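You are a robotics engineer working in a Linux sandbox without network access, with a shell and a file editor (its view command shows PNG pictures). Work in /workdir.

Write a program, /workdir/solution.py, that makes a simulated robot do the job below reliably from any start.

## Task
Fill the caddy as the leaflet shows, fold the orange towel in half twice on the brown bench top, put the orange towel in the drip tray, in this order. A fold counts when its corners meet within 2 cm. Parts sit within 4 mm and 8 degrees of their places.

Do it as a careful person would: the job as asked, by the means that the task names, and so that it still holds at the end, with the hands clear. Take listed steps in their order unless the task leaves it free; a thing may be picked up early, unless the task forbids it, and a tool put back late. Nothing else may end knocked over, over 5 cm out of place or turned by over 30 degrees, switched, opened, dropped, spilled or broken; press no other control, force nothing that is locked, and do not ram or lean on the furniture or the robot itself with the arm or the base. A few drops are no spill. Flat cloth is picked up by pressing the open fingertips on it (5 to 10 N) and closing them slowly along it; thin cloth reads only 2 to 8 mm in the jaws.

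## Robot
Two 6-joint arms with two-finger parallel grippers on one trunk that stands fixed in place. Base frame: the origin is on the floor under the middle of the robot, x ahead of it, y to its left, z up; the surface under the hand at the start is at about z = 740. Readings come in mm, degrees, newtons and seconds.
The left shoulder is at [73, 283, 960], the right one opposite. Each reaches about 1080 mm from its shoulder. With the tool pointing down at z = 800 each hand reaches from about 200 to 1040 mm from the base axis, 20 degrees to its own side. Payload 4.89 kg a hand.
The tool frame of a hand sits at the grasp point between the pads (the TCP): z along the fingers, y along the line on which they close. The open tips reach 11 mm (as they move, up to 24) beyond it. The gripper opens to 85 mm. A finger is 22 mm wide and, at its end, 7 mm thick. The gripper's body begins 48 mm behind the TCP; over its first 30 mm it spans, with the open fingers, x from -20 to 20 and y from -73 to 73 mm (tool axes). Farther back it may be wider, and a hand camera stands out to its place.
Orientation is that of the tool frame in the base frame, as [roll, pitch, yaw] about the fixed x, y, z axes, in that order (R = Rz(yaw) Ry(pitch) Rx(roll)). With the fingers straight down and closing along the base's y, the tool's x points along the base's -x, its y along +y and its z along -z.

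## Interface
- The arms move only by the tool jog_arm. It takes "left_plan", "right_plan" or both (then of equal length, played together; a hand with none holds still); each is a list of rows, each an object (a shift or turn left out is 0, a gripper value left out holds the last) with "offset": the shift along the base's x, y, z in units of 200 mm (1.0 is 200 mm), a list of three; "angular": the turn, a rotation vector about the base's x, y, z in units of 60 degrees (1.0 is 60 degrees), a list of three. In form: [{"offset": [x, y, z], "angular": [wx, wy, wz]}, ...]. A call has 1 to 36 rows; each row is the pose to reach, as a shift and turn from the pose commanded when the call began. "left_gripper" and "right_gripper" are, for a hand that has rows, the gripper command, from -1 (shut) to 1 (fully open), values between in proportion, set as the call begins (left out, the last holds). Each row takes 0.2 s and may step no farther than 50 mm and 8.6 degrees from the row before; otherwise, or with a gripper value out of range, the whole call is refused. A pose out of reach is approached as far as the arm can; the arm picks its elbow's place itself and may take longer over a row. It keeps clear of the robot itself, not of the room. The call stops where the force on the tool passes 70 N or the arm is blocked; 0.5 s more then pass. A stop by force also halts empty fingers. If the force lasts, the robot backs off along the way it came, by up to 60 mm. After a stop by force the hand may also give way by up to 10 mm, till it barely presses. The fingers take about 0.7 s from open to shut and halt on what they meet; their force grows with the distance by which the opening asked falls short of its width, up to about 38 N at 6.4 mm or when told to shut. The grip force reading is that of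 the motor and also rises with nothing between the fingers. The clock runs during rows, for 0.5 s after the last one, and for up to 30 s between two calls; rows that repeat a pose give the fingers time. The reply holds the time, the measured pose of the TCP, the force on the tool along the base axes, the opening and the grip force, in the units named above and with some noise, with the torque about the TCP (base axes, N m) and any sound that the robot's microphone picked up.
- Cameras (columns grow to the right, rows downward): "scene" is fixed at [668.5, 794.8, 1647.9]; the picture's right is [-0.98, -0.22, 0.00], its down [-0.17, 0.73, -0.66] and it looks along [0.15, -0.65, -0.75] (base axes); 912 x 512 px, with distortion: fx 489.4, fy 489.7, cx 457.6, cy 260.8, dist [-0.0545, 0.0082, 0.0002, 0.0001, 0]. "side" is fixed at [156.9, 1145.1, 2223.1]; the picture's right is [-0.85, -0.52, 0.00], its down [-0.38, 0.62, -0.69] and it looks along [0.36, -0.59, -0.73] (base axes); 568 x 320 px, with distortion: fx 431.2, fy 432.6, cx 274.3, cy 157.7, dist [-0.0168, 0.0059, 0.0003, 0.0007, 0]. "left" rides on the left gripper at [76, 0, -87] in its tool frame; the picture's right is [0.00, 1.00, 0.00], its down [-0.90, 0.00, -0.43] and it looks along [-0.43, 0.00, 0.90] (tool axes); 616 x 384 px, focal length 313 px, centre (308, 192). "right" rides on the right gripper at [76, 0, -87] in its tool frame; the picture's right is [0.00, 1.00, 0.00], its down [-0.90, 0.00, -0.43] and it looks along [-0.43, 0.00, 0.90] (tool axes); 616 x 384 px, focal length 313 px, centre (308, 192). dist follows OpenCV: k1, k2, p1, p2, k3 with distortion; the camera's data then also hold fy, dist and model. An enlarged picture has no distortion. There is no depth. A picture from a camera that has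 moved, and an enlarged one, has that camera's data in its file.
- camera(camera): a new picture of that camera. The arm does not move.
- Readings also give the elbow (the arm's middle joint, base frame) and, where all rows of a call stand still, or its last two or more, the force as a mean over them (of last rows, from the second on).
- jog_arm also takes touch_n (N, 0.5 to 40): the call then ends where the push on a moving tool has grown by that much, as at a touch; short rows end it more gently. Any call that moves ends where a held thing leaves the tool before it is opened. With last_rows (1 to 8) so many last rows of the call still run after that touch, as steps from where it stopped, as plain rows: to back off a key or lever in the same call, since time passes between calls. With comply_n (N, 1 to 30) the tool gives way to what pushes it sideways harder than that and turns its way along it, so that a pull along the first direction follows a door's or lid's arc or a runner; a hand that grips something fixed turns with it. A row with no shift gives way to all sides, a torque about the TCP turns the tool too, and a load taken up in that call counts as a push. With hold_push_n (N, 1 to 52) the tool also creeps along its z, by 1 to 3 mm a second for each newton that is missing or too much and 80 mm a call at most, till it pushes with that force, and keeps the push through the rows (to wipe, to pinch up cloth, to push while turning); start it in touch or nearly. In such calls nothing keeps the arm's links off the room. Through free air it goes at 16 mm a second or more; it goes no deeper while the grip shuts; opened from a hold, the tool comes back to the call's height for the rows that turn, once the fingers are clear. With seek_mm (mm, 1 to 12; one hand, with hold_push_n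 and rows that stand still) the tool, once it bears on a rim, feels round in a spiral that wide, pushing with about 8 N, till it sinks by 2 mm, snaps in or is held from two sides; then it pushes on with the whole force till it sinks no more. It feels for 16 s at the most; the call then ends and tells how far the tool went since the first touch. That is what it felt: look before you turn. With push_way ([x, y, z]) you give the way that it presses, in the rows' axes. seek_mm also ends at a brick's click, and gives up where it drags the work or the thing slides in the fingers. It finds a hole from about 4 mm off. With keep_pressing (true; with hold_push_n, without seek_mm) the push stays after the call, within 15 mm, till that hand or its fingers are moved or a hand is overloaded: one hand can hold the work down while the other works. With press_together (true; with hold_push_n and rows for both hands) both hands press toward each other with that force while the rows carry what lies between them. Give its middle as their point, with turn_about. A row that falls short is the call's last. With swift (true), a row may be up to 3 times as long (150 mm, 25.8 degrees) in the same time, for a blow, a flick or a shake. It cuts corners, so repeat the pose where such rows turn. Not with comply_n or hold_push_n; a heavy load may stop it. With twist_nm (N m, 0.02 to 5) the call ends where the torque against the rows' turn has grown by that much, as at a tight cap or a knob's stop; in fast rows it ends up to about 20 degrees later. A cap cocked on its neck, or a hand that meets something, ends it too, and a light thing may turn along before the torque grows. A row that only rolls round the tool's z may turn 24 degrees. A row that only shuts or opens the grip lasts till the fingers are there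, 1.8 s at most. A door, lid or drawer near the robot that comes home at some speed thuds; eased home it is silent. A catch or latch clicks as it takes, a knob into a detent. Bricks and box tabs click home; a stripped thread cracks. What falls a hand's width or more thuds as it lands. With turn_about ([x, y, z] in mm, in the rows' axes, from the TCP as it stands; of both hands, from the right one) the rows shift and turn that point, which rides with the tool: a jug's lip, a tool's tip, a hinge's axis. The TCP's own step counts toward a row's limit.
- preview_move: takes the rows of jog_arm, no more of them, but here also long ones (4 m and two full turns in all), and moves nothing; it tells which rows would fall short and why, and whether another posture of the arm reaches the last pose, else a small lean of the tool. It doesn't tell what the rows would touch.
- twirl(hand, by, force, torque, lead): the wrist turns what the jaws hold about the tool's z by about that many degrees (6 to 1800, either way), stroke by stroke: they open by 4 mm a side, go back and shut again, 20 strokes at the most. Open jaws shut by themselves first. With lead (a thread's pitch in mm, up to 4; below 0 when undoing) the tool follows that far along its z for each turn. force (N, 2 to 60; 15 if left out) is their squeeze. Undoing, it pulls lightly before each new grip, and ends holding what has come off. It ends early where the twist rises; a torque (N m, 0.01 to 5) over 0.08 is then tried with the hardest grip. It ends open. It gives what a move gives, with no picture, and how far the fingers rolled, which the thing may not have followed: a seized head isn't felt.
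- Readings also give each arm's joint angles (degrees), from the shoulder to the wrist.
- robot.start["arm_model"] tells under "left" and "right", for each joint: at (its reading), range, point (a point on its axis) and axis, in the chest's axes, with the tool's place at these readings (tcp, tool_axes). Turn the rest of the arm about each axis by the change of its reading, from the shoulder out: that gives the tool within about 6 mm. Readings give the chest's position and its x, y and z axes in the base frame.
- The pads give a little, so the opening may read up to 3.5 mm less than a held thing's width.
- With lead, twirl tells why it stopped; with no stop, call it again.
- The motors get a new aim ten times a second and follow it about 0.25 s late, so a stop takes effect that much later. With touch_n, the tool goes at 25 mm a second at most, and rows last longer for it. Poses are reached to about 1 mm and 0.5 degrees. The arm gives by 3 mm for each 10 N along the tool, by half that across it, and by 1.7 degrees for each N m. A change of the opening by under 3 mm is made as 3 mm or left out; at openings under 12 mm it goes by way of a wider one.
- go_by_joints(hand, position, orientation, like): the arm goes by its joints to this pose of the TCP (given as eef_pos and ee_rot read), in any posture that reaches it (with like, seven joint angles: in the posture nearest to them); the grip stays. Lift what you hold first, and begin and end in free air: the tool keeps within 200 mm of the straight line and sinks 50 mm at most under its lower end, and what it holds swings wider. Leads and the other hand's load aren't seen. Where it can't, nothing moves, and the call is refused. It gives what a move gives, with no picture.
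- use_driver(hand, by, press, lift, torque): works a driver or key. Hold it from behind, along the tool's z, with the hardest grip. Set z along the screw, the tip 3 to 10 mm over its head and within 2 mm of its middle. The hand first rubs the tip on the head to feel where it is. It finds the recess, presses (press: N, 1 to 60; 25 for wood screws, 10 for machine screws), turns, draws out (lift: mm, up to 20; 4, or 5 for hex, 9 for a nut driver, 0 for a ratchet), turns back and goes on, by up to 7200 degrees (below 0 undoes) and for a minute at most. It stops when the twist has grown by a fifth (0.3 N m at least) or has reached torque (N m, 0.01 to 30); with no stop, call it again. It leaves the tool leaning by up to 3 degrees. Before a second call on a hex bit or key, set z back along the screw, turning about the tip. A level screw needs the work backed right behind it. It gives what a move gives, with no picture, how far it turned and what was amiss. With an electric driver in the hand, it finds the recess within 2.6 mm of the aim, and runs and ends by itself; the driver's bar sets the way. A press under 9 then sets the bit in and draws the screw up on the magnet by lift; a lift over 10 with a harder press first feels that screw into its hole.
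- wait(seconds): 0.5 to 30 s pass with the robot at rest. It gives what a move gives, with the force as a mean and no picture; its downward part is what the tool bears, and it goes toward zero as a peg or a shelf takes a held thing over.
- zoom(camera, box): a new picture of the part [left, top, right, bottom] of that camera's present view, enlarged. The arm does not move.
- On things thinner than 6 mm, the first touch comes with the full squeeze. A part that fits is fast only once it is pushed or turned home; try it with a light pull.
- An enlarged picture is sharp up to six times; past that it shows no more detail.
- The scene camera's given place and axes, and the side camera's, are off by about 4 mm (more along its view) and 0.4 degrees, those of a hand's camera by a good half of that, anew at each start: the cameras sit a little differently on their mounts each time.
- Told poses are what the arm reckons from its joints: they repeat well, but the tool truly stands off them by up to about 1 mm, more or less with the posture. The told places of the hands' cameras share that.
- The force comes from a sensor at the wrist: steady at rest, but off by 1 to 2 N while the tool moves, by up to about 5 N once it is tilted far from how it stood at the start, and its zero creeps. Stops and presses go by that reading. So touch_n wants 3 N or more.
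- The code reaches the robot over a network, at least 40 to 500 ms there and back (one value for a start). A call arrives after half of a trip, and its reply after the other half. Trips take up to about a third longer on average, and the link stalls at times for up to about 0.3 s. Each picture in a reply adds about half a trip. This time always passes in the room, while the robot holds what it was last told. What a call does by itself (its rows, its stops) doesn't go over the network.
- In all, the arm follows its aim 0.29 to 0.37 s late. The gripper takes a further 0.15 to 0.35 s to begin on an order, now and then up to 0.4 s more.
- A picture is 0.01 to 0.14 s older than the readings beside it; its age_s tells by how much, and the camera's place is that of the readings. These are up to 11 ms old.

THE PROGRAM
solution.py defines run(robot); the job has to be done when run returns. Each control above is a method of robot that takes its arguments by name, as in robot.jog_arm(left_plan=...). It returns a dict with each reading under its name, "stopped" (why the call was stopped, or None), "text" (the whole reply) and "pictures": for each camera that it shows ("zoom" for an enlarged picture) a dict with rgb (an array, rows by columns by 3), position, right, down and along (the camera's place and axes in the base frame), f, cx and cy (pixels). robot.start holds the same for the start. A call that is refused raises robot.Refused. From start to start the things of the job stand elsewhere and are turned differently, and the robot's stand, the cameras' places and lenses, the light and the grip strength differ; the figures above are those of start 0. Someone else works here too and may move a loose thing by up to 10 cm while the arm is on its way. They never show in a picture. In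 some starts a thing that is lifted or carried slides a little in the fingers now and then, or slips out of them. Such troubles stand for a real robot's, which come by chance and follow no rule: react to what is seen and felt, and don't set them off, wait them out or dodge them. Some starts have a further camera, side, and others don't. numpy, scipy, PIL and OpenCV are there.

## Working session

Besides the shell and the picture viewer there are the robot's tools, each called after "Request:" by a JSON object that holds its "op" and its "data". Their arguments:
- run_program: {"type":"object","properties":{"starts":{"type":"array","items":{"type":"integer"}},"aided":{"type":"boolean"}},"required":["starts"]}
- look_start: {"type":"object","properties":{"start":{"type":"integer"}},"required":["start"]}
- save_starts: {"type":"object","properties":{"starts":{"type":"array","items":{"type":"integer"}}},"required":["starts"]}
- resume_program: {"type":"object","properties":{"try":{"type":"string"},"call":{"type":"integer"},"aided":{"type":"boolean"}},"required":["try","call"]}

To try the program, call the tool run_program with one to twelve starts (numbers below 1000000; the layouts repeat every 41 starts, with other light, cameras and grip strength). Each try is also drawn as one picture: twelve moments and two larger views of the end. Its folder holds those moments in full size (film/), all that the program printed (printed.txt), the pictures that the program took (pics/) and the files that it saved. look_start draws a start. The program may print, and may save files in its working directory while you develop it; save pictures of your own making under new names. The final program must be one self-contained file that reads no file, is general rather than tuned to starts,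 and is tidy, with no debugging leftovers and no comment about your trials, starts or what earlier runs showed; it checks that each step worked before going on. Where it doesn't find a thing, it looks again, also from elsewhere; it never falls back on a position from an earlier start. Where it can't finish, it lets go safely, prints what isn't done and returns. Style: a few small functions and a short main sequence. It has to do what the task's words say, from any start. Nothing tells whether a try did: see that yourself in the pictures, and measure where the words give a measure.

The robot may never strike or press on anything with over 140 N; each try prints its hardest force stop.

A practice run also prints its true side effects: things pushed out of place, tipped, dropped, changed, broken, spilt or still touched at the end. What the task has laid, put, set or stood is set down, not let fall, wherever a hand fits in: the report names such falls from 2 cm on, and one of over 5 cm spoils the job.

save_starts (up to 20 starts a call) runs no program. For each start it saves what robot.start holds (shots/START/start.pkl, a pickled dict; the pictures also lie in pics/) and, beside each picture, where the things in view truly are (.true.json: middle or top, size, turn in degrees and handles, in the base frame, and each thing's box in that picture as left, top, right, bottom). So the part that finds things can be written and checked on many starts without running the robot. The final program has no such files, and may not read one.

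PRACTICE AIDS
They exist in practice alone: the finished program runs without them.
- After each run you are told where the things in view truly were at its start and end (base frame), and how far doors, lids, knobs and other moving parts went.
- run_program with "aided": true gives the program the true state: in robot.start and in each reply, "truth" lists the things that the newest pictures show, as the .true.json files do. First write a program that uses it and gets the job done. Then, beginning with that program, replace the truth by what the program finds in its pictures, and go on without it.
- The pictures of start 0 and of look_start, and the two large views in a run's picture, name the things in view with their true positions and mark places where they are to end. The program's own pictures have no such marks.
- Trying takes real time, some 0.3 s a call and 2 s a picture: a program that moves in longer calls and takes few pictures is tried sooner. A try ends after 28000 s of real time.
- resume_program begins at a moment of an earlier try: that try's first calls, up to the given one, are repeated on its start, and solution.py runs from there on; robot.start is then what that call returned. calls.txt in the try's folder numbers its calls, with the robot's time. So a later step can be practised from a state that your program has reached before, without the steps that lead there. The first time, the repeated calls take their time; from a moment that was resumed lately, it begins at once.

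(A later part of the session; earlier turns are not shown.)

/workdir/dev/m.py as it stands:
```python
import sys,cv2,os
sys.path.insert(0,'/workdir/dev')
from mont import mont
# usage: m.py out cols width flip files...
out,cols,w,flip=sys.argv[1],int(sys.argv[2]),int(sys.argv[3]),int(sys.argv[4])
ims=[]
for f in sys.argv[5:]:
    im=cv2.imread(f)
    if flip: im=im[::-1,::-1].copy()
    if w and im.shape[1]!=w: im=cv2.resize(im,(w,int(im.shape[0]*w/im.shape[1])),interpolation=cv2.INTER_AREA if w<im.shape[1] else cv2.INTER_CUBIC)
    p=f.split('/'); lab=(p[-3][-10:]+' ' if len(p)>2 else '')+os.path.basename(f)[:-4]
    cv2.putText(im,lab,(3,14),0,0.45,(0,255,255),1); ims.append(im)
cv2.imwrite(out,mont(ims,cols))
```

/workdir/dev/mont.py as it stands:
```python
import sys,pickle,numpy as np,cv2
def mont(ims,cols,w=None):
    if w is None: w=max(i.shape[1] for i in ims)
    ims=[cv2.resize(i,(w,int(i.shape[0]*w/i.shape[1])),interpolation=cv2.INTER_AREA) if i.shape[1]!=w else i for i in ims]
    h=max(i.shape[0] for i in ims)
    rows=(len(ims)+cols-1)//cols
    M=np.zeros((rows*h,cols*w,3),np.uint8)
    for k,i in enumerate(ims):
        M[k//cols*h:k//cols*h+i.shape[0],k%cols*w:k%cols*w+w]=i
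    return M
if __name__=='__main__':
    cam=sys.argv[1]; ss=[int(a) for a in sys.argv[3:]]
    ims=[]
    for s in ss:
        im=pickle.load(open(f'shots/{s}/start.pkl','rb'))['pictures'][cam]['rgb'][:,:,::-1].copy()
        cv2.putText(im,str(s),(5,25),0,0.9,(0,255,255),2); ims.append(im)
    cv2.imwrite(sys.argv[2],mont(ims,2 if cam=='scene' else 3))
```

View /workdir/v/a.png

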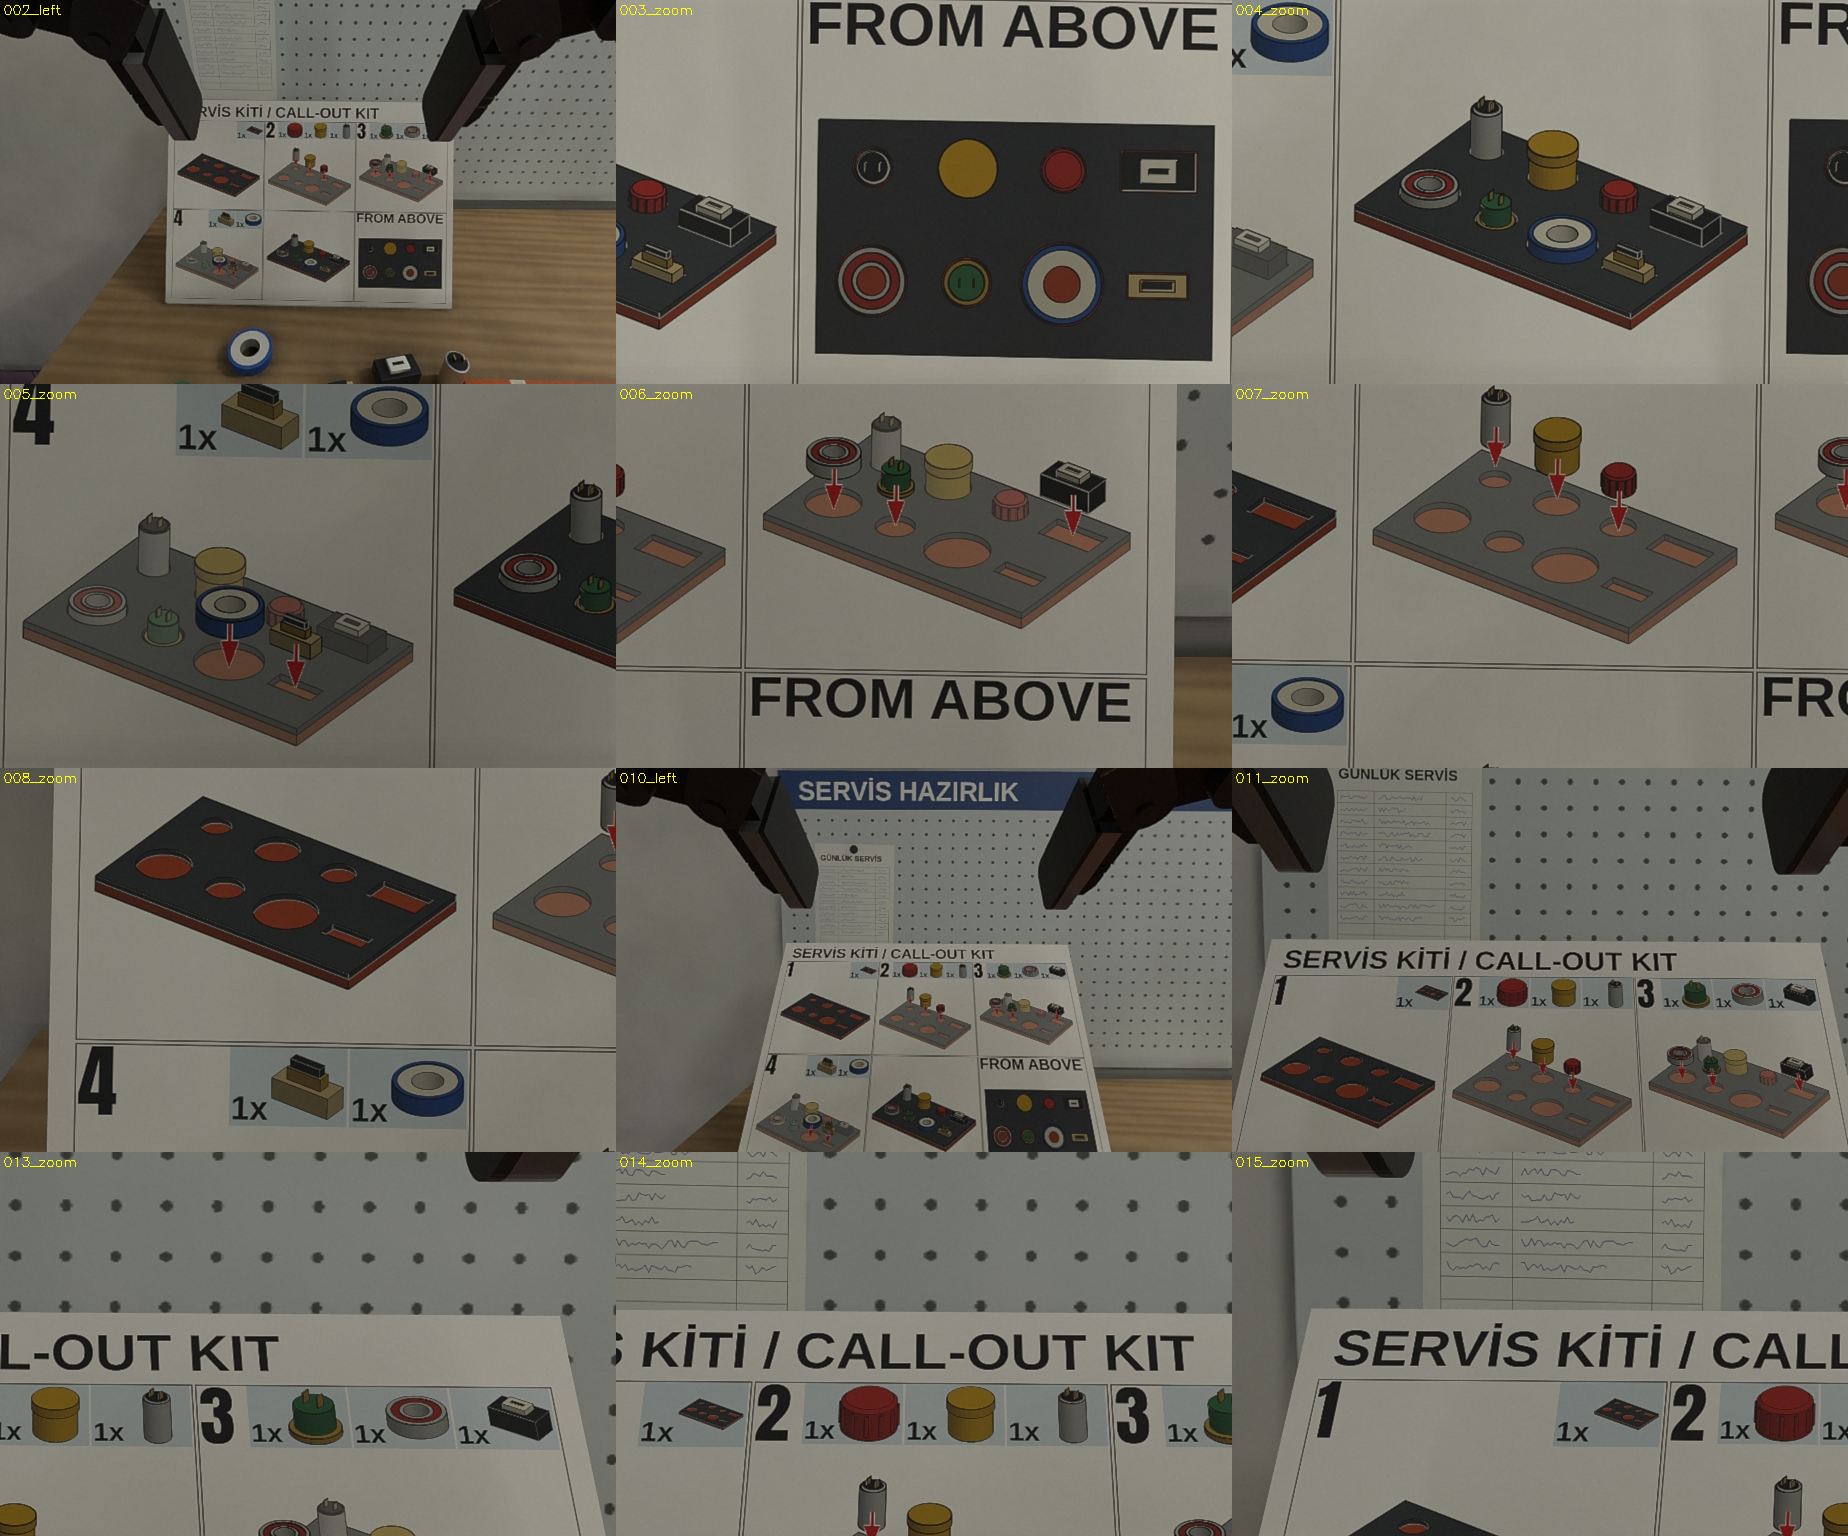

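View /workdir/v/b.png

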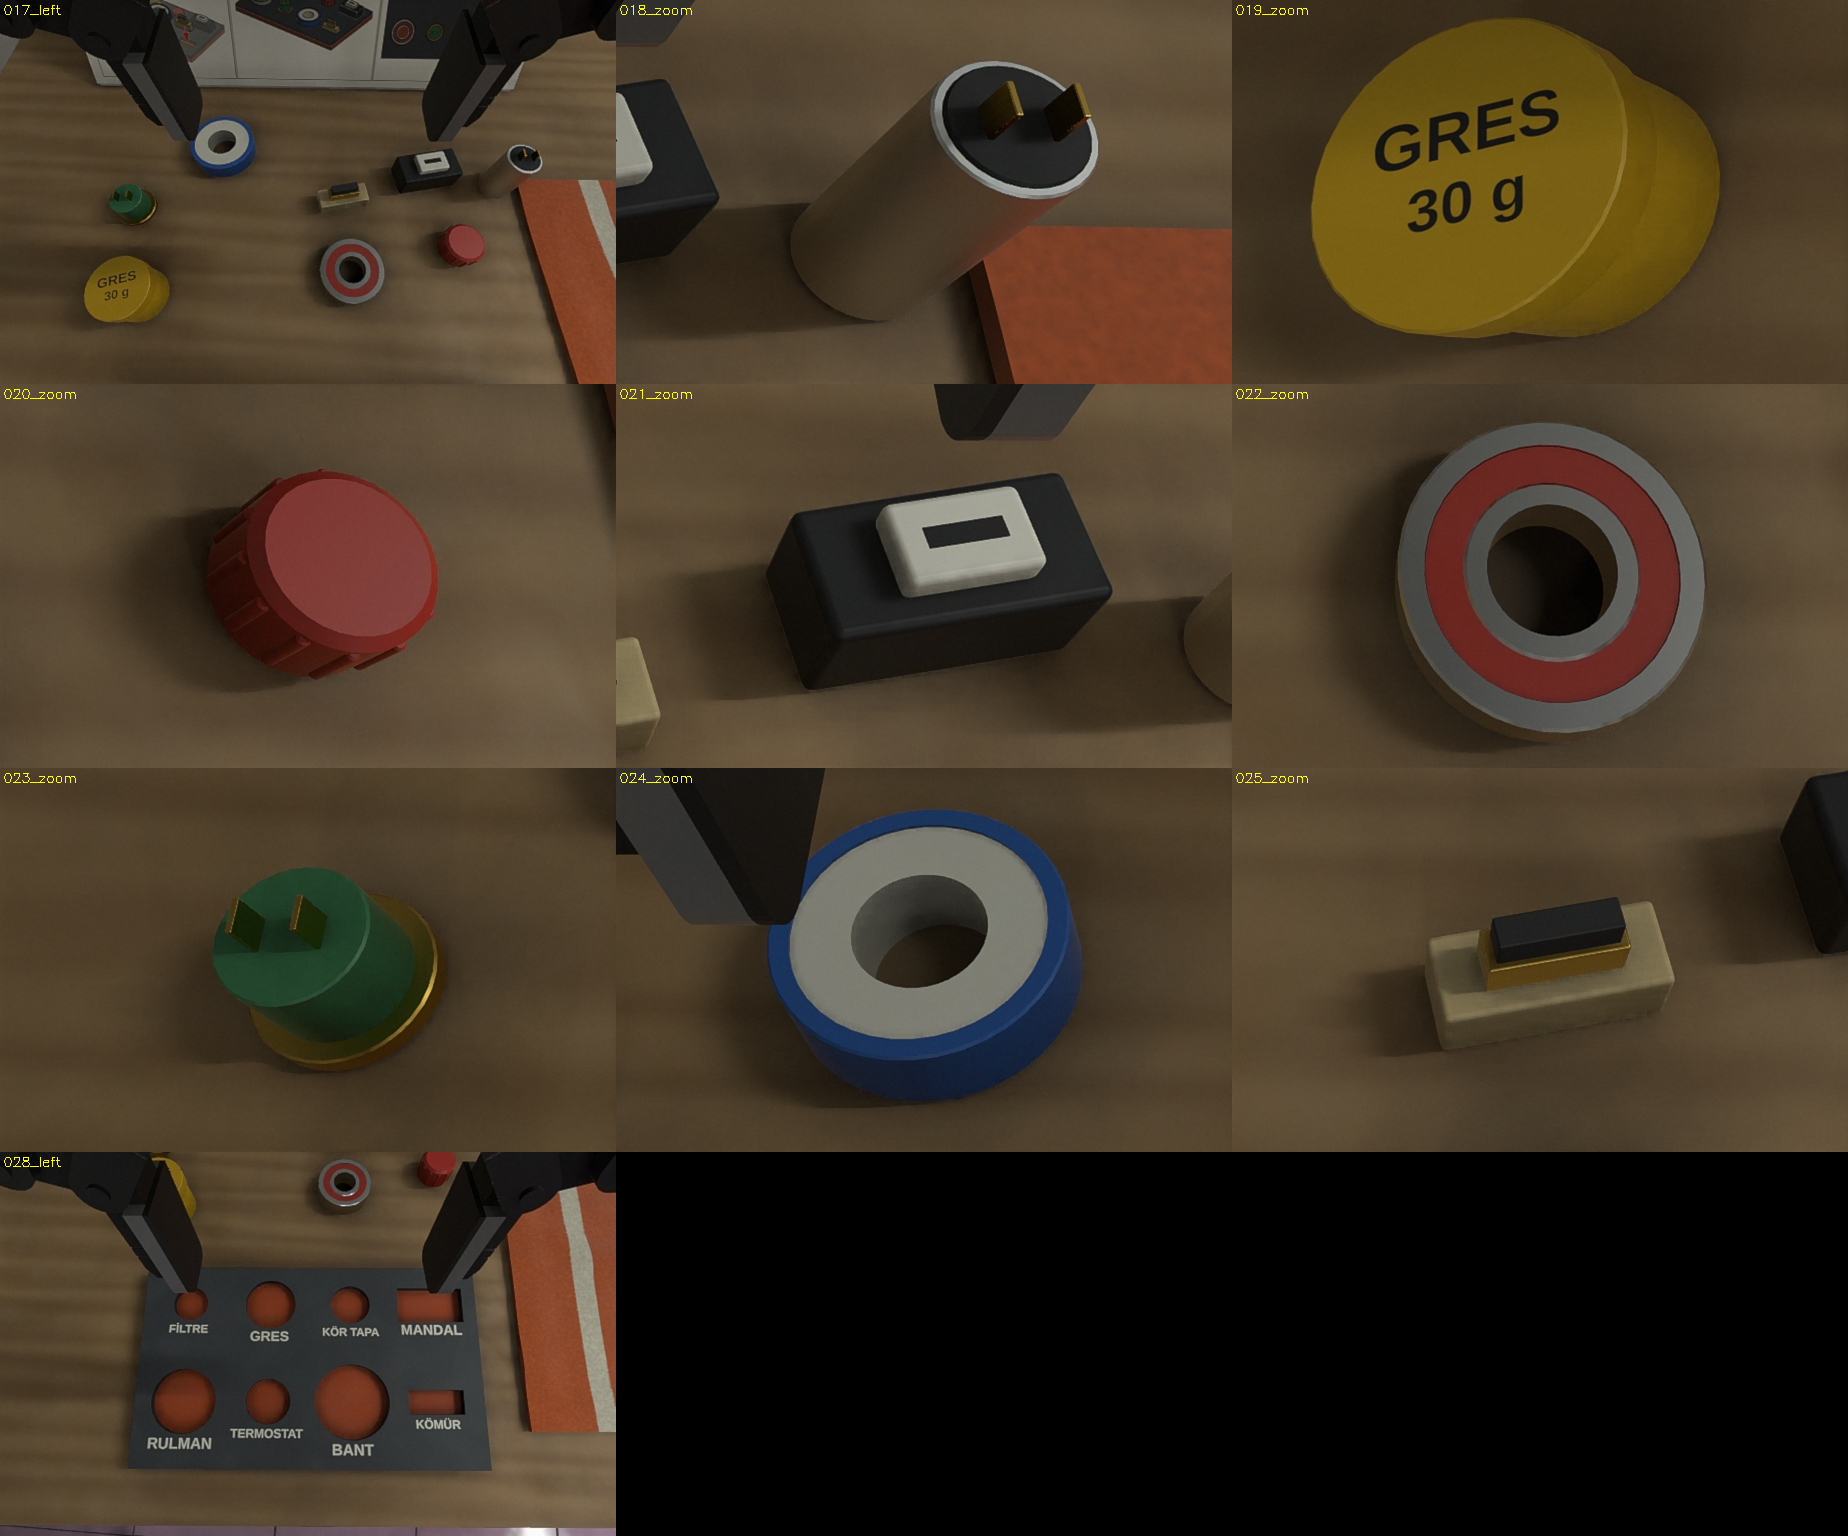

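```bash
cd /workdir; cat > dev/base.py <<'E'
import numpy as np, cv2, pickle
from scipy.spatial.transform import Rotation as Rot
def Rdown(yaw=0,pitch=0):
    return (Rot.from_euler('z',yaw,degrees=True)*Rot.from_euler('y',-pitch,degrees=True)*Rot.from_euler('y',180,degrees=True))
def G(w): return float(np.clip(w/42.5-1,-1,1))
def proj(p,P):
    d=np.array(P,float)-p['position']; z=d@p['along']
    return np.array([p['cx']+p['f']*(d@p['right'])/z,p['cy']+p['f']*(d@p['down'])/z])
class Bot:
    def __init__(s,robot):
        s.r=robot; s.last=robot.start; s.scene=robot.start['pictures'].get('scene') if 'pictures' in robot.start else None
    def pose(s,h): return np.array(s.last[h+'_eef_pos']),Rot.from_euler('xyz',s.last[h+'_ee_rot'],degrees=True)
    def path(s,paths,grip=None,hold=0,**kw):
        a={}
        for h,pts in paths.items():
            p0,R0=s.pose(h)
            rows=[dict(offset=list((np.array(p,float)-p0)/200),angular=list(((R0 if R is None else R)*R0.inv()).as_rotvec(degrees=True)/60)) for p,R in pts]
            a[h+'_plan']=rows+[rows[-1]]*hold
            if grip is not None: a[h+'_gripper']=G(grip)
        s.last=s.r.jog_arm(**a,**kw)
        if s.last['stopped']: print('stopped',s.last['stopped'])
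        return s.last
    def go(s,tg,step=45,**kw):
        n=1; D={}
        for h,(p,R) in tg.items():
            p0,R0=s.pose(h); R=R0 if R is None else R
            d=np.array(p,float)-p0; w=(R*R0.inv()).as_rotvec(degrees=True); D[h]=(p0,R0,d,w)
            n=int(max(n,np.ceil(np.linalg.norm(d)/step),np.ceil(np.linalg.norm(w)/8)))
        return s.path({h:[(p0+d*k/n,Rot.from_rotvec(w*k/n,degrees=True)*R0) for k in range(1,n+1)] for h,(p0,R0,d,w) in D.items()},**kw)
    def move(s,h,p,R=None,**kw): return s.go({h:(p,R)},**kw)
    def by(s,h,d,**kw): return s.move(h,s.pose(h)[0]+d,**kw)
    def still(s,hs,n=1,grip=None,**kw):
        a={}
        for h in hs:
            a[h+'_plan']=[{'offset':[0,0,0]}]*n
            if grip is not None: a[h+'_gripper']=G(grip)
        s.last=s.r.jog_arm(**a,**kw)
        if s.last['stopped']: print('stopped',s.last['stopped'])
        return s.last
    def say(s,tag,*hs):
        l=s.last
        print(f"{tag} t={l['time']}",*[f"| {h[0]} {l[h+'_eef_pos']} F{l[h+'_contact_force']} w{l[h+'_gripper_width']} g{l[h+'_grip_force']}" for h in hs])
        for ln in l['text'].split('\n'):
            if not any(ln.startswith(k) for k in('time','left_','right_','chest','left joints','right joints')): print('    #',ln)
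    def zoom(s,P,size=200,cam='scene'):
        if s.scene is None: s.scene=s.r.camera(camera='scene')['pictures']['scene']
        p=s.scene if cam=='scene' else s.r.start['pictures'][cam]
        u,v=proj(p,P); r=size/2*p['f']/np.linalg.norm(np.array(P)-p['position']); H,W=p['rgb'].shape[:2]
        box=[int(max(0,u-r*1.78)),int(max(0,v-r)),int(min(W,u+r*1.78)),int(min(H,v+r))]
        return s.r.zoom(camera=cam,box=box)
    def towel(s,tag='',r=None):
        r=r or s.r.camera(camera='scene')
        for t in r.get('truth',[]):
            if 'towel' in t['name']:
                print('TOWEL',tag,[[int(a) for a in c] for c in t['own_corners']],t['top_z'],{k:v for k,v in t.items() if k not in('name','own_corners','corners','top_z','centre')}); return np.array(t['own_corners'])
E
cat dev/base.py > solution.py; cat >> solution.py <<'E'
def run(robot):
    b=Bot(robot); h='right'
    b.move('left',[500,450,1050],Rdown())
    b.move(h,[628,-100,790],Rdown(),hold=2)
    for w in (85,70,55,40,25,12,0):
        b.still([h],1,grip=w); b.say('w',h)
        b.by(h,[0,0,-45],step=4,touch_n=4); b.say('touch',h)
        b.last=robot.wait(seconds=0.5); b.say('wait',h)
        b.move(h,[628,-100,775],Rdown())
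    b.move(h,[680,-195,790],Rdown(),grip=45,hold=2); b.towel('start')
    b.by(h,[0,0,-40],step=4,touch_n=4); b.say('touch',h)
    b.still([h],5,hold_push_n=7); b.say('press',h)
    b.zoom([680,-195,760],150)
    b.still([h],10,grip=0,hold_push_n=7); b.say('shut',h)
    b.zoom([680,-195,760],150); robot.camera(camera=h)
    b.by(h,[0,0,60],step=15); b.say('lift',h)
    b.towel('lift',b.zoom([680,-195,790],200)); robot.camera(camera=h)
    b.by(h,[0,0,-55],step=15); b.say('down',h)
    b.still([h],3,grip=45); b.say('open',h)
    b.by(h,[0,0,60],step=15)
    b.towel('end',b.zoom([680,-195,760],200)); robot.camera(camera=h)
E
```

```text
(no output)
```

Request:
{"op": "run_program", "data": {"starts": [26], "aided": true}}

```text
start 26: the program ran to its end; ended at 61 s after 46 calls; force stops 0; side effects: none; picture: runs/005_start26/film.png
truly, at the start (base frame, mm): mains filter middle [991.0, 190.0, 767.0], turned -110.0 degrees; grease tub middle [871.0, 504.0, 759.0], turned -60.0 degrees; blanking cap middle [832.0, 266.0, 750.0], turned -104.0 degrees; door catch middle [964.0, 254.0, 754.0], turned -52.0 degrees; sealed bearing middle [870.0, 342.0, 747.0], turned -73.0 degrees; thermostat middle [943.0, 524.0, 755.0], turned -93.0 degrees; tape reel middle [984.0, 458.0, 748.0], turned -101.0 degrees; motor brush middle [921.0, 423.0, 754.0], turned -78.0 degrees; orange towel middle [805.0, -15.0, 744.0], its own corners [[671.0, -225.0, 743.0], [944.0, -225.0, 743.0], [953.0, 192.0, 743.0], [657.0, 194.0, 744.0]], 99% lying open; brown bench top top [960.0, 0.0, 740.0], turned -90.0 degrees; drip top [825.0, -419.0, 744.0], turned -76.0 degrees; spares caddy middle [710.0, 370.0, 748.0], turned -90.0 degrees
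truly, at the end (base frame, mm): mains filter middle [991.0, 190.0, 767.0], turned -110.0 degrees; grease tub middle [871.0, 504.0, 759.0], turned -60.0 degrees; blanking cap middle [832.0, 266.0, 750.0], turned -104.0 degrees; door catch middle [964.0, 254.0, 754.0], turned -52.0 degrees; sealed bearing middle [870.0, 342.0, 747.0], turned -73.0 degrees; thermostat middle [943.0, 524.0, 755.0], turned -93.0 degrees; tape reel middle [984.0, 458.0, 748.0], turned -101.0 degrees; motor brush middle [921.0, 423.0, 754.0], turned -78.0 degrees; orange towel middle [800.0, -27.0, 744.0], its own corners [[668.0, -233.0, 743.0], [946.0, -226.0, 743.0], [937.0, 191.0, 743.0], [639.0, 160.0, 744.0]], 97% lying open; brown bench top top [960.0, 0.0, 740.0], turned -90.0 degrees; drip top [825.0, -419.0, 744.0], turned -76.0 degrees; drip tray middle [825.0, -419.0, 752.0], turned -76.0 degrees; spares caddy middle [710.0, 370.0, 748.0], turned -90.0 degrees
the row's line, as far along as the tool got
touch t=30.0 | r [627.9, -99.4, 764.2] F[-1.0, 0.5, 1.0] w25.4 g0.1
    # stopped in row 5 (right hand): the force on the tool changed by as much as was asked; the commanded pose now lies on the row's line, as far along as the tool got
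wait t=31.1 | r [627.9, -99.4, 764.2] F[-0.7, 0.3, 0.2] w25.4 g0.2
w t=33.4 | r [627.7, -100.2, 774.3] F[0.2, 0.7, -0.2] w12.5 g0.0
stopped stopped in row 5 (right hand): the force on the tool changed by as much as was asked; the commanded pose now lies on the row's line, as far along as the tool got
touch t=35.0 | r [628.4, -100.0, 764.6] F[-1.0, 0.5, 0.5] w12.5 g0.0
    # stopped in row 5 (right hand): the force on the tool changed by as much as was asked; the commanded pose now lies on the row's line, as far along as the tool got
wait t=36.2 | r [628.3, -100.0, 764.6] F[-0.7, 0.6, -0.1] w12.5 g0.0
w t=38.5 | r [627.5, -99.9, 774.9] F[-0.4, 0.4, -0.5] w0.0 g25.3
stopped stopped in row 5 (right hand): the force on the tool changed by as much as was asked; the commanded pose now lies on the row's line, as far along as the tool got
touch t=40.1 | r [627.6, -99.9, 763.9] F[-0.8, 0.6, 1.0] w0.0 g25.0
    # stopped in row 5 (right hand): the force on the tool changed by as much as was asked; the commanded pose now lies on the row's line, as far along as the tool got
wait t=41.3 | r [627.6, -99.9, 763.9] F[-0.7, 0.4, 0.5] w0.0 g24.9
TOWEL start [[671, -225, 743], [944, -225, 743], [953, 192, 743], [657, 194, 744]] 769.0 {'lies_open': 0.99}
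stopped stopped in row 8 (right hand): the force on the tool changed by as much as was asked; the commanded pose now lies on the row's line, as far along as the tool got
touch t=46.7 | r [680.9, -195.1, 766.1] F[-1.3, 1.0, 2.0] w45.2 g0.5
    # stopped in row 8 (right hand): the force on the tool changed by as much as was asked; the commanded pose now lies on the row's line, as far along as the tool got
press t=48.4 | r [680.9, -194.9, 765.2] F[-2.5, 0.4, 7.0] w45.2 g0.7
shut t=53.0 | r [680.9, -194.0, 767.6] F[-1.4, 2.2, 7.0] w3.9 g33.9
lift t=55.0 | r [680.5, -195.2, 824.1] F[-0.4, 0.7, -1.1] w3.9 g33.7
TOWEL lift [[671, -202, 782], [945, -226, 743], [937, 191, 743], [639, 160, 744]] 813.0 {'lies_open': 0.96}
down t=57.0 | r [680.5, -195.5, 770.1] F[-1.2, 0.0, 1.3] w3.9 g34.1
open t=59.0 | r [680.3, -195.2, 769.4] F[-1.0, 0.4, 0.5] w45.2 g0.2
TOWEL end [[668, -233, 743], [946, -226, 743], [937, 191, 743], [639, 160, 744]] 765.0 {'lies_open': 0.97}
```

```bash
cd /workdir; R=$(ls -d runs/* | tail -1); cat $R/printed.txt; cat > dev/show.sh <<'E'
#!/bin/bash
# show.sh [run-dir] cols width  pattern : montage of the run's own pictures
R=${1:-$(ls -d /workdir/runs/* | tail -1)}; [ "$R" = l ] && R=$(ls -d /workdir/runs/* | tail -1)
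cd $R/pics; python3 /workdir/dev/m.py /workdir/v/a.png ${2:-3} ${3:-600} 0 $(ls *.png | grep -v ^000 | grep -E "${4:-.}")
E
chmod +x dev/show.sh; dev/show.sh l 3 560 'zoom|right'
```

```text
w t=5.0 | r [627.8, -100.0, 789.9] F[-0.9, 0.4, 0.1] w85.0 g0.1
stopped stopped in row 12 (right hand): the force on the tool changed by as much as was asked; the commanded pose now lies on the row's line, as far along as the tool got
touch t=8.2 | r [628.5, -99.9, 751.1] F[-0.5, 0.1, 0.9] w85.0 g0.1
    # stopped in row 12 (right hand): the force on the tool changed by as much as was asked; the commanded pose now lies on the row's line, as far along as the tool got
wait t=9.3 | r [628.4, -100.0, 751.2] F[-0.9, 0.2, 0.9] w85.0 g0.1
w t=11.8 | r [627.6, -100.2, 774.1] F[-0.5, 0.3, -1.0] w70.6 g0.0
stopped stopped in row 7 (right hand): the force on the tool changed by as much as was asked; the commanded pose now lies on the row's line, as far along as the tool got
touch t=13.9 | r [628.0, -100.2, 756.2] F[-0.5, 0.5, 0.8] w70.6 g0.4
    # stopped in row 7 (right hand): the force on the tool changed by as much as was asked; the commanded pose now lies on the row's line, as far along as the tool got
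wait t=15.0 | r [627.9, -100.3, 756.2] F[-0.4, 0.4, 0.3] w70.6 g0.1
w t=17.7 | r [627.5, -99.3, 774.9] F[-0.2, 0.2, -0.2] w55.4 g0.0
stopped stopped in row 6 (right hand): the force on the tool changed by as much as was asked; the commanded pose now lies on the row's line, as far along as the tool got
touch t=19.6 | r [627.4, -99.3, 759.9] F[0.0, -0.1, 1.0] w55.4 g0.0
    # stopped in row 6 (right hand): the force on the tool changed by as much as was asked; the commanded pose now lies on the row's line, as far along as the tool got
wait t=20.7 | r [627.4, -99.4, 760.0] F[-0.3, 0.1, 0.6] w55.4 g0.2
w t=23.0 | r [628.3, -100.6, 774.7] F[-0.3, 1.1, -0.3] w40.6 g0.1
stopped stopped in row 6 (right hand): the force on the tool changed by as much as was asked; the commanded pose now lies on the row's line, as far along as the tool got
touch t=24.8 | r [628.7, -100.7, 762.4] F[0.0, 0.5, 0.2] w40.6 g0.0
    # stopped in row 6 (right hand): the force on the tool changed by as much as was asked; the commanded pose now lies on the row's line, as far along as the tool got
wait t=25.9 | r [628.7, -100.8, 762.5] F[-0.2, 0.4, 0.4] w40.6 g0.0
w t=28.2 | r [627.4, -99.4, 775.0] F[0.0, 0.7, -0.7] w25.4 g0.0
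stopped stopped in row 5 (right hand): the force on the tool changed by as much as was asked; the commanded pose now lies on the row's line, as far along as the tool got
touch t=30.0 | r [627.9, -99.4, 764.2] F[-1.0, 0.5, 1.0] w25.4 g0.1
    # stopped in row 5 (right hand): the force on the tool changed by as much as was asked; the commanded pose now lies on the row's line, as far along as the tool got
wait t=31.1 | r [627.9, -99.4, 764.2] F[-0.7, 0.3, 0.2] w25.4 g0.2
w t=33.4 | r [627.7, -100.2, 774.3] F[0.2, 0.7, -0.2] w12.5 g0.0
stopped stopped in row 5 (right hand): the force on the tool changed by as much as was asked; the commanded pose now lies on the row's line, as far along as the tool got
touch t=35.0 | r [628.4, -100.0, 764.6] F[-1.0, 0.5, 0.5] w12.5 g0.0
    # stopped in row 5 (right hand): the force on the tool changed by as much as was asked; the commanded pose now lies on the row's line, as far along as the tool got
wait t=36.2 | r [628.3, -100.0, 764.6] F[-0.7, 0.6, -0.1] w12.5 g0.0
w t=38.5 | r [627.5, -99.9, 774.9] F[-0.4, 0.4, -0.5] w0.0 g25.3
stopped stopped in row 5 (right hand): the force on the tool changed by as much as was asked; the commanded pose now lies on the row's line, as far along as the tool got
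touch t=40.1 | r [627.6, -99.9, 763.9] F[-0.8, 0.6, 1.0] w0.0 g25.0
    # stopped in row 5 (right hand): the force on the tool changed by as much as was asked; the commanded pose now lies on the row's line, as far along as the tool got
wait t=41.3 | r [627.6, -99.9, 763.9] F[-0.7, 0.4, 0.5] w0.0 g24.9
TOWEL start [[671, -225, 743], [944, -225, 743], [953, 192, 743], [657, 194, 744]] 769.0 {'lies_open': 0.99}
stopped stopped in row 8 (right hand): the force on the tool changed by as much as was asked; the commanded pose now lies on the row's line, as far along as the tool got
touch t=46.7 | r [680.9, -195.1, 766.1] F[-1.3, 1.0, 2.0] w45.2 g0.5
    # stopped in row 8 (right hand): the force on the tool changed by as much as was asked; the commanded pose now lies on the row's line, as far along as the tool got
press t=48.4 | r [680.9, -194.9, 765.2] F[-2.5, 0.4, 7.0] w45.2 g0.7
shut t=53.0 | r [680.9, -194.0, 767.6] F[-1.4, 2.2, 7.0] w3.9 g33.9
lift t=55.0 | r [680.5, -195.2, 824.1] F[-0.4, 0.7, -1.1] w3.9 g33.7
TOWEL lift [[671, -202, 782], [945, -226, 743], [937, 191, 743], [639, 160, 744]] 813.0 {'lies_open': 0.96}
down t=57.0 | r [680.5, -195.5, 770.1] F[-1.2, 0.0, 1.3] w3.9 g34.1
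open t=59.0 | r [680.3, -195.2, 769.4] F[-1.0, 0.4, 0.5] w45.2 g0.2
TOWEL end [[668, -233, 743], [946, -226, 743], [937, 191, 743], [639, 160, 744]] 765.0 {'lies_open': 0.97}
```

View /workdir/v/a.png

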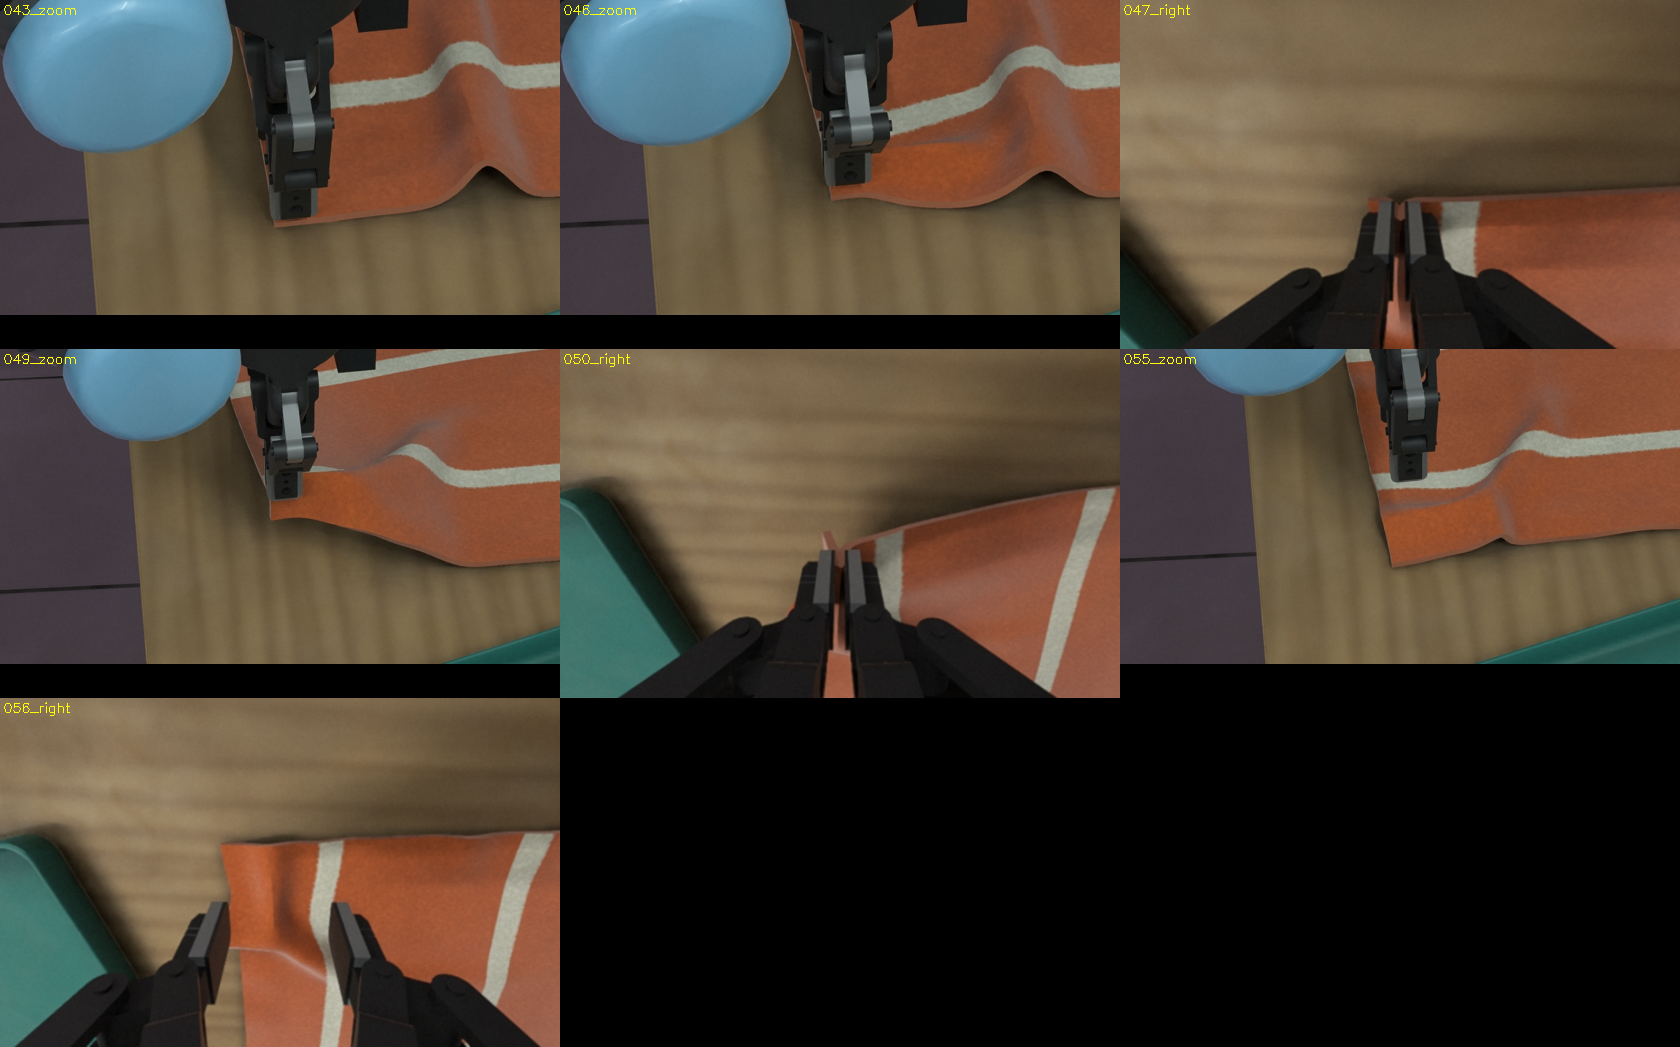

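```bash
cd /workdir; sed -i "s/if s.last\['stopped'\]: print('stopped',s.last\['stopped'\])/if s.last['stopped'] and 'as much as was asked' not in s.last['stopped']: print('stopped',s.last['stopped'])/; s/if not any(ln.startswith(k) for k in('time'/if 'as much as was asked' not in ln and not any(ln.startswith(k) for k in('time'/" dev/base.py
cat >> dev/base.py <<'E'
def tipext(w): return np.interp(w,[0,12,25,40,55,70,85],[23.9,24.6,24.2,22.5,20,16.2,11.1])
def tcp(tip,R,w=4): return np.array(tip,float)-R.apply([0,0,tipext(w)])
H=['left','right']
E
cat dev/base.py > solution.py; cat >> solution.py <<'E'
def run(robot):
    b=Bot(robot); W=36; lean=5; end=40
    C=b.towel('start')
    R=Rdown(0,lean)
    P={'right':C[1]+[-11,24,0],'left':C[2]+[-11,-24,0]}
    b.go({h:(tcp(P[h]+[0,0,60],R),R) for h in H},grip=W)
    b.go({h:(tcp(P[h]+[0,0,12],R),R) for h in H},hold=1)
    for h in H:
        b.by(h,[0,0,-25],step=4,touch_n=3)
    b.still(H,4,hold_push_n=6); b.say('press',*H)
    b.still(H,4,grip=0,hold_push_n=6); b.say('shut',*H)
    C=b.towel('shut',b.zoom([805,-15,760],380))
    S={h:b.pose(h)[0]+R.apply([0,0,24]) for h in H}
    E={'right':C[0]+[11,24,12],'left':C[3]+[11,-24,12]}
    def pt(h,f):
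        a=np.pi*f; R=Rdown(0,lean+(end-lean)*f)
        p=S[h]+(E[h]-S[h])*(1-np.cos(a))/2+[0,0,105*np.sin(a)]
        return tcp(p,R),R
    for f0,f1 in ((0,.25),(.25,.5),(.5,.75),(.75,1)):
        b.path({h:[pt(h,f) for f in np.linspace(f0,f1,7)[1:]] for h in H}); b.say('arc',*H)
        C=b.towel(f1,b.zoom([805,-15,780],380))
    for h in H: robot.camera(camera=h)
    b.still(H,3,grip=W)
    b.go({h:(b.pose(h)[0]+[-30,0,80],None) for h in H})
    b.go({h:([700,b.pose(h)[0][1]*1.5,950],Rdown()) for h in H},grip=85)
    C=b.towel('end',b.zoom([760,-15,760],330))
    for h in H: robot.camera(camera=h)
E
```

```text
(no output)
```

Request:
{"op": "run_program", "data": {"starts": [26], "aided": true}}

```text
start 26: the program crashed; ended at 18 s after 11 calls; force stops 0; side effects: wj towel is still touched; picture: runs/006_start26/film.png
truly, at the start (base frame, mm): mains filter middle [991.0, 190.0, 767.0], turned -110.0 degrees; grease tub middle [871.0, 504.0, 759.0], turned -60.0 degrees; blanking cap middle [832.0, 266.0, 750.0], turned -104.0 degrees; door catch middle [964.0, 254.0, 754.0], turned -52.0 degrees; sealed bearing middle [870.0, 342.0, 747.0], turned -73.0 degrees; thermostat middle [943.0, 524.0, 755.0], turned -93.0 degrees; tape reel middle [984.0, 458.0, 748.0], turned -101.0 degrees; motor brush middle [921.0, 423.0, 754.0], turned -78.0 degrees; orange towel middle [805.0, -15.0, 744.0], its own corners [[671.0, -225.0, 743.0], [944.0, -225.0, 743.0], [953.0, 192.0, 743.0], [657.0, 194.0, 744.0]], 99% lying open; brown bench top top [960.0, 0.0, 740.0], turned -90.0 degrees; drip top [825.0, -419.0, 744.0], turned -76.0 degrees; spares caddy middle [710.0, 370.0, 748.0], turned -90.0 degrees
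truly, at the end (base frame, mm): mains filter middle [991.0, 190.0, 767.0], turned -110.0 degrees; grease tub middle [871.0, 504.0, 759.0], turned -60.0 degrees; blanking cap middle [832.0, 266.0, 750.0], turned -104.0 degrees; door catch middle [964.0, 254.0, 754.0], turned -52.0 degrees; sealed bearing middle [870.0, 342.0, 747.0], turned -73.0 degrees; thermostat middle [943.0, 524.0, 755.0], turned -93.0 degrees; tape reel middle [984.0, 458.0, 748.0], turned -101.0 degrees; motor brush middle [921.0, 423.0, 754.0], turned -78.0 degrees; orange towel middle [806.0, -18.0, 746.0], its own corners [[671.0, -225.0, 743.0], [924.0, -222.0, 763.0], [961.0, 181.0, 743.0], [662.0, 195.0, 744.0]], 97% lying open; brown bench top top [960.0, 0.0, 740.0], turned -90.0 degrees; drip top [825.0, -419.0, 744.0], turned -76.0 degrees; leaflet middle [1181.0, 175.0, 873.0], turned -87.0 degrees; drip tray middle [825.0, -419.0, 752.0], turned -76.0 degrees; spares caddy middle [710.0, 370.0, 748.0], turned -90.0 degrees
TOWEL start [[671, -225, 743], [944, -225, 743], [953, 192, 743], [657, 194, 744]] 769.0 {'lies_open': 0.99}
press t=9.9 | l [940.3, 167.9, 766.8] F[-1.7, 0.5, 4.9] w36.3 g0.0 | r [931.3, -200.7, 767.2] F[-0.6, 0.2, 5.2] w36.3 g0.3
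shut t=16.3 | l [941.0, 168.4, 767.8] F[-1.9, -0.1, 5.6] w0.0 g1.0 | r [931.2, -200.5, 768.3] F[-1.0, 1.9, 6.8] w8.6 g32.0
TOWEL shut [[671, -225, 743], [944, -219, 742], [959, 180, 743], [661, 195, 744]] 760.0 {'lies_open': 0.98}
stopped stopped in row 4 (left hand): the held thing left the tool; the commanded pose is now the measured one
arc t=18.0 | l [927.9, 168.0, 805.1] F[-0.4, -0.3, 0.6] w0.0 g0.1 | r [918.9, -200.7, 805.6] F[-0.8, 0.2, -0.7] w8.6 g31.4
    # stopped in row 4 (left hand): the held thing left the tool; the commanded pose is now the measured one
TOWEL 0.25 [[671, -225, 743], [924, -222, 763], [961, 181, 743], [662, 195, 744]] 789.0 {'lies_open': 0.97}
Traceback (most recent call last):
  File "solution.py", line 78, in run
    b.path({h:[pt(h,f) for f in np.linspace(f0,f1,7)[1:]] for h in H}); b.say('arc',*H)
    ~~~~~~^^^^^^^^^^^^^^^^^^^^^^^^^^^^^^^^^^^^^^^^^^^^^^^^^^^^^^^^^^^^
  File "solution.py", line 20, in path
    s.last=s.r.jog_arm(**a,**kw)
           ~~~~~~~~~~~^^^^^^^^^^
Refused: row 1 steps farther than a row can; nothing moved
```

```bash
cd /workdir; dev/show.sh l 3 560 'zoom|right|left'
```

```text
(no output)
```

View /workdir/v/a.png

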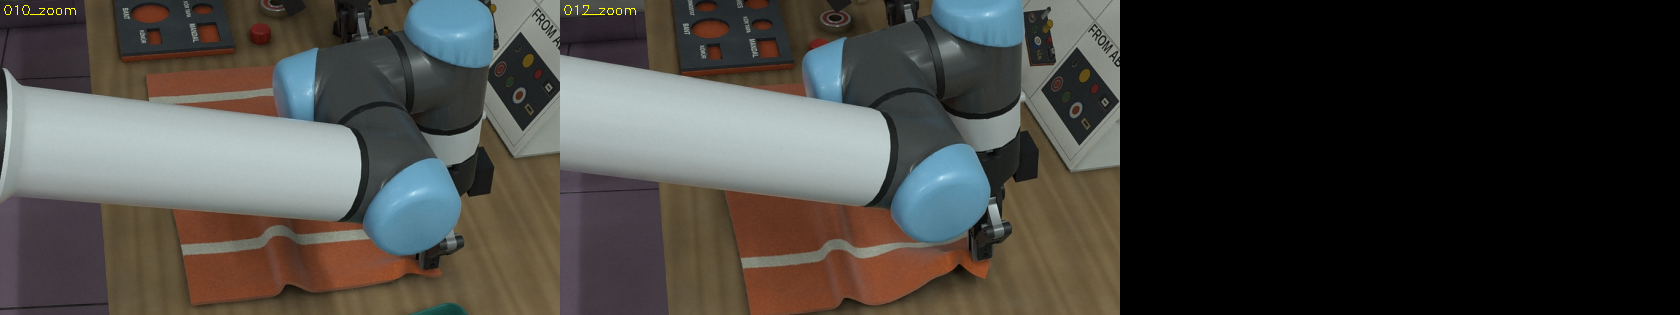

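```bash
cd /workdir; cat >> dev/base.py <<'E'
def pinch(b,h,P,R,W,push=7,shift=None,quiet=False):
    b.move(h,tcp(np.array(P)+[0,0,50],R),R,grip=W)
    b.move(h,tcp(np.array(P)+[0,0,10],R,W),R,hold=1)
    b.by(h,[0,0,-25],step=4,touch_n=3)
    b.still([h],4,hold_push_n=push)
    if shift is None: b.still([h],4,grip=0,hold_push_n=push)
    else: b.by(h,shift,step=np.linalg.norm(shift)/8,grip=0,hold_push_n=push)
    if not quiet: b.say('shut',h)
    return b.last[h+'_gripper_width']
def arc(b,S,E,Rf,height,fs,show=None,n=6):
    def pt(h,f):
        a=np.pi*f; R=Rf(h,f)
        p=S[h]+(E[h]-S[h])*(1-np.cos(a))/2+[0,0,height*np.sin(a)]
        return tcp(p,R),R
    for f0,f1 in zip(fs,fs[1:]):
        b.path({h:[pt(h,f) for f in np.linspace(f0,f1,n+1)[1:]] for h in S}); b.say('arc',*S)
        if show: show(f1)
def tip(b,h): p,R=b.pose(h); return p+R.apply([0,0,24])
E
cat dev/base.py > solution.py; cat >> solution.py <<'E'
def run(robot):
    b=Bot(robot); W=46; lean=5; end=50
    C=b.towel('start')
    R=Rdown(0,lean)
    pinch(b,'right',C[1]+[-11,29,0],R,W); C=b.towel('r')
    pinch(b,'left',C[2]+[-11,-29,0],R,W); C=b.towel('l',b.zoom([805,-15,760],380))
    S={h:tip(b,h) for h in H}
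    E={'right':C[0]+[11,29,12],'left':C[3]+[11,-29,12]}
    arc(b,S,E,lambda h,f:Rdown(0,lean+(end-lean)*f),105,[0,.25,.5,.75,1],lambda f:b.towel(f,b.zoom([805,-15,780],380)))
    for h in H: robot.camera(camera=h)
    b.still(H,3,grip=W)
    b.go({h:(b.pose(h)[0]+[-30,0,80],None) for h in H})
    b.go({h:([700,b.pose(h)[0][1]*1.5,950],Rdown()) for h in H},grip=85)
    C=b.towel('end',b.zoom([760,-15,760],330))
    for h in H: robot.camera(camera=h)
E
cat > dev/truthcut.txt <<'E'
E
```

```text
(no output)
```

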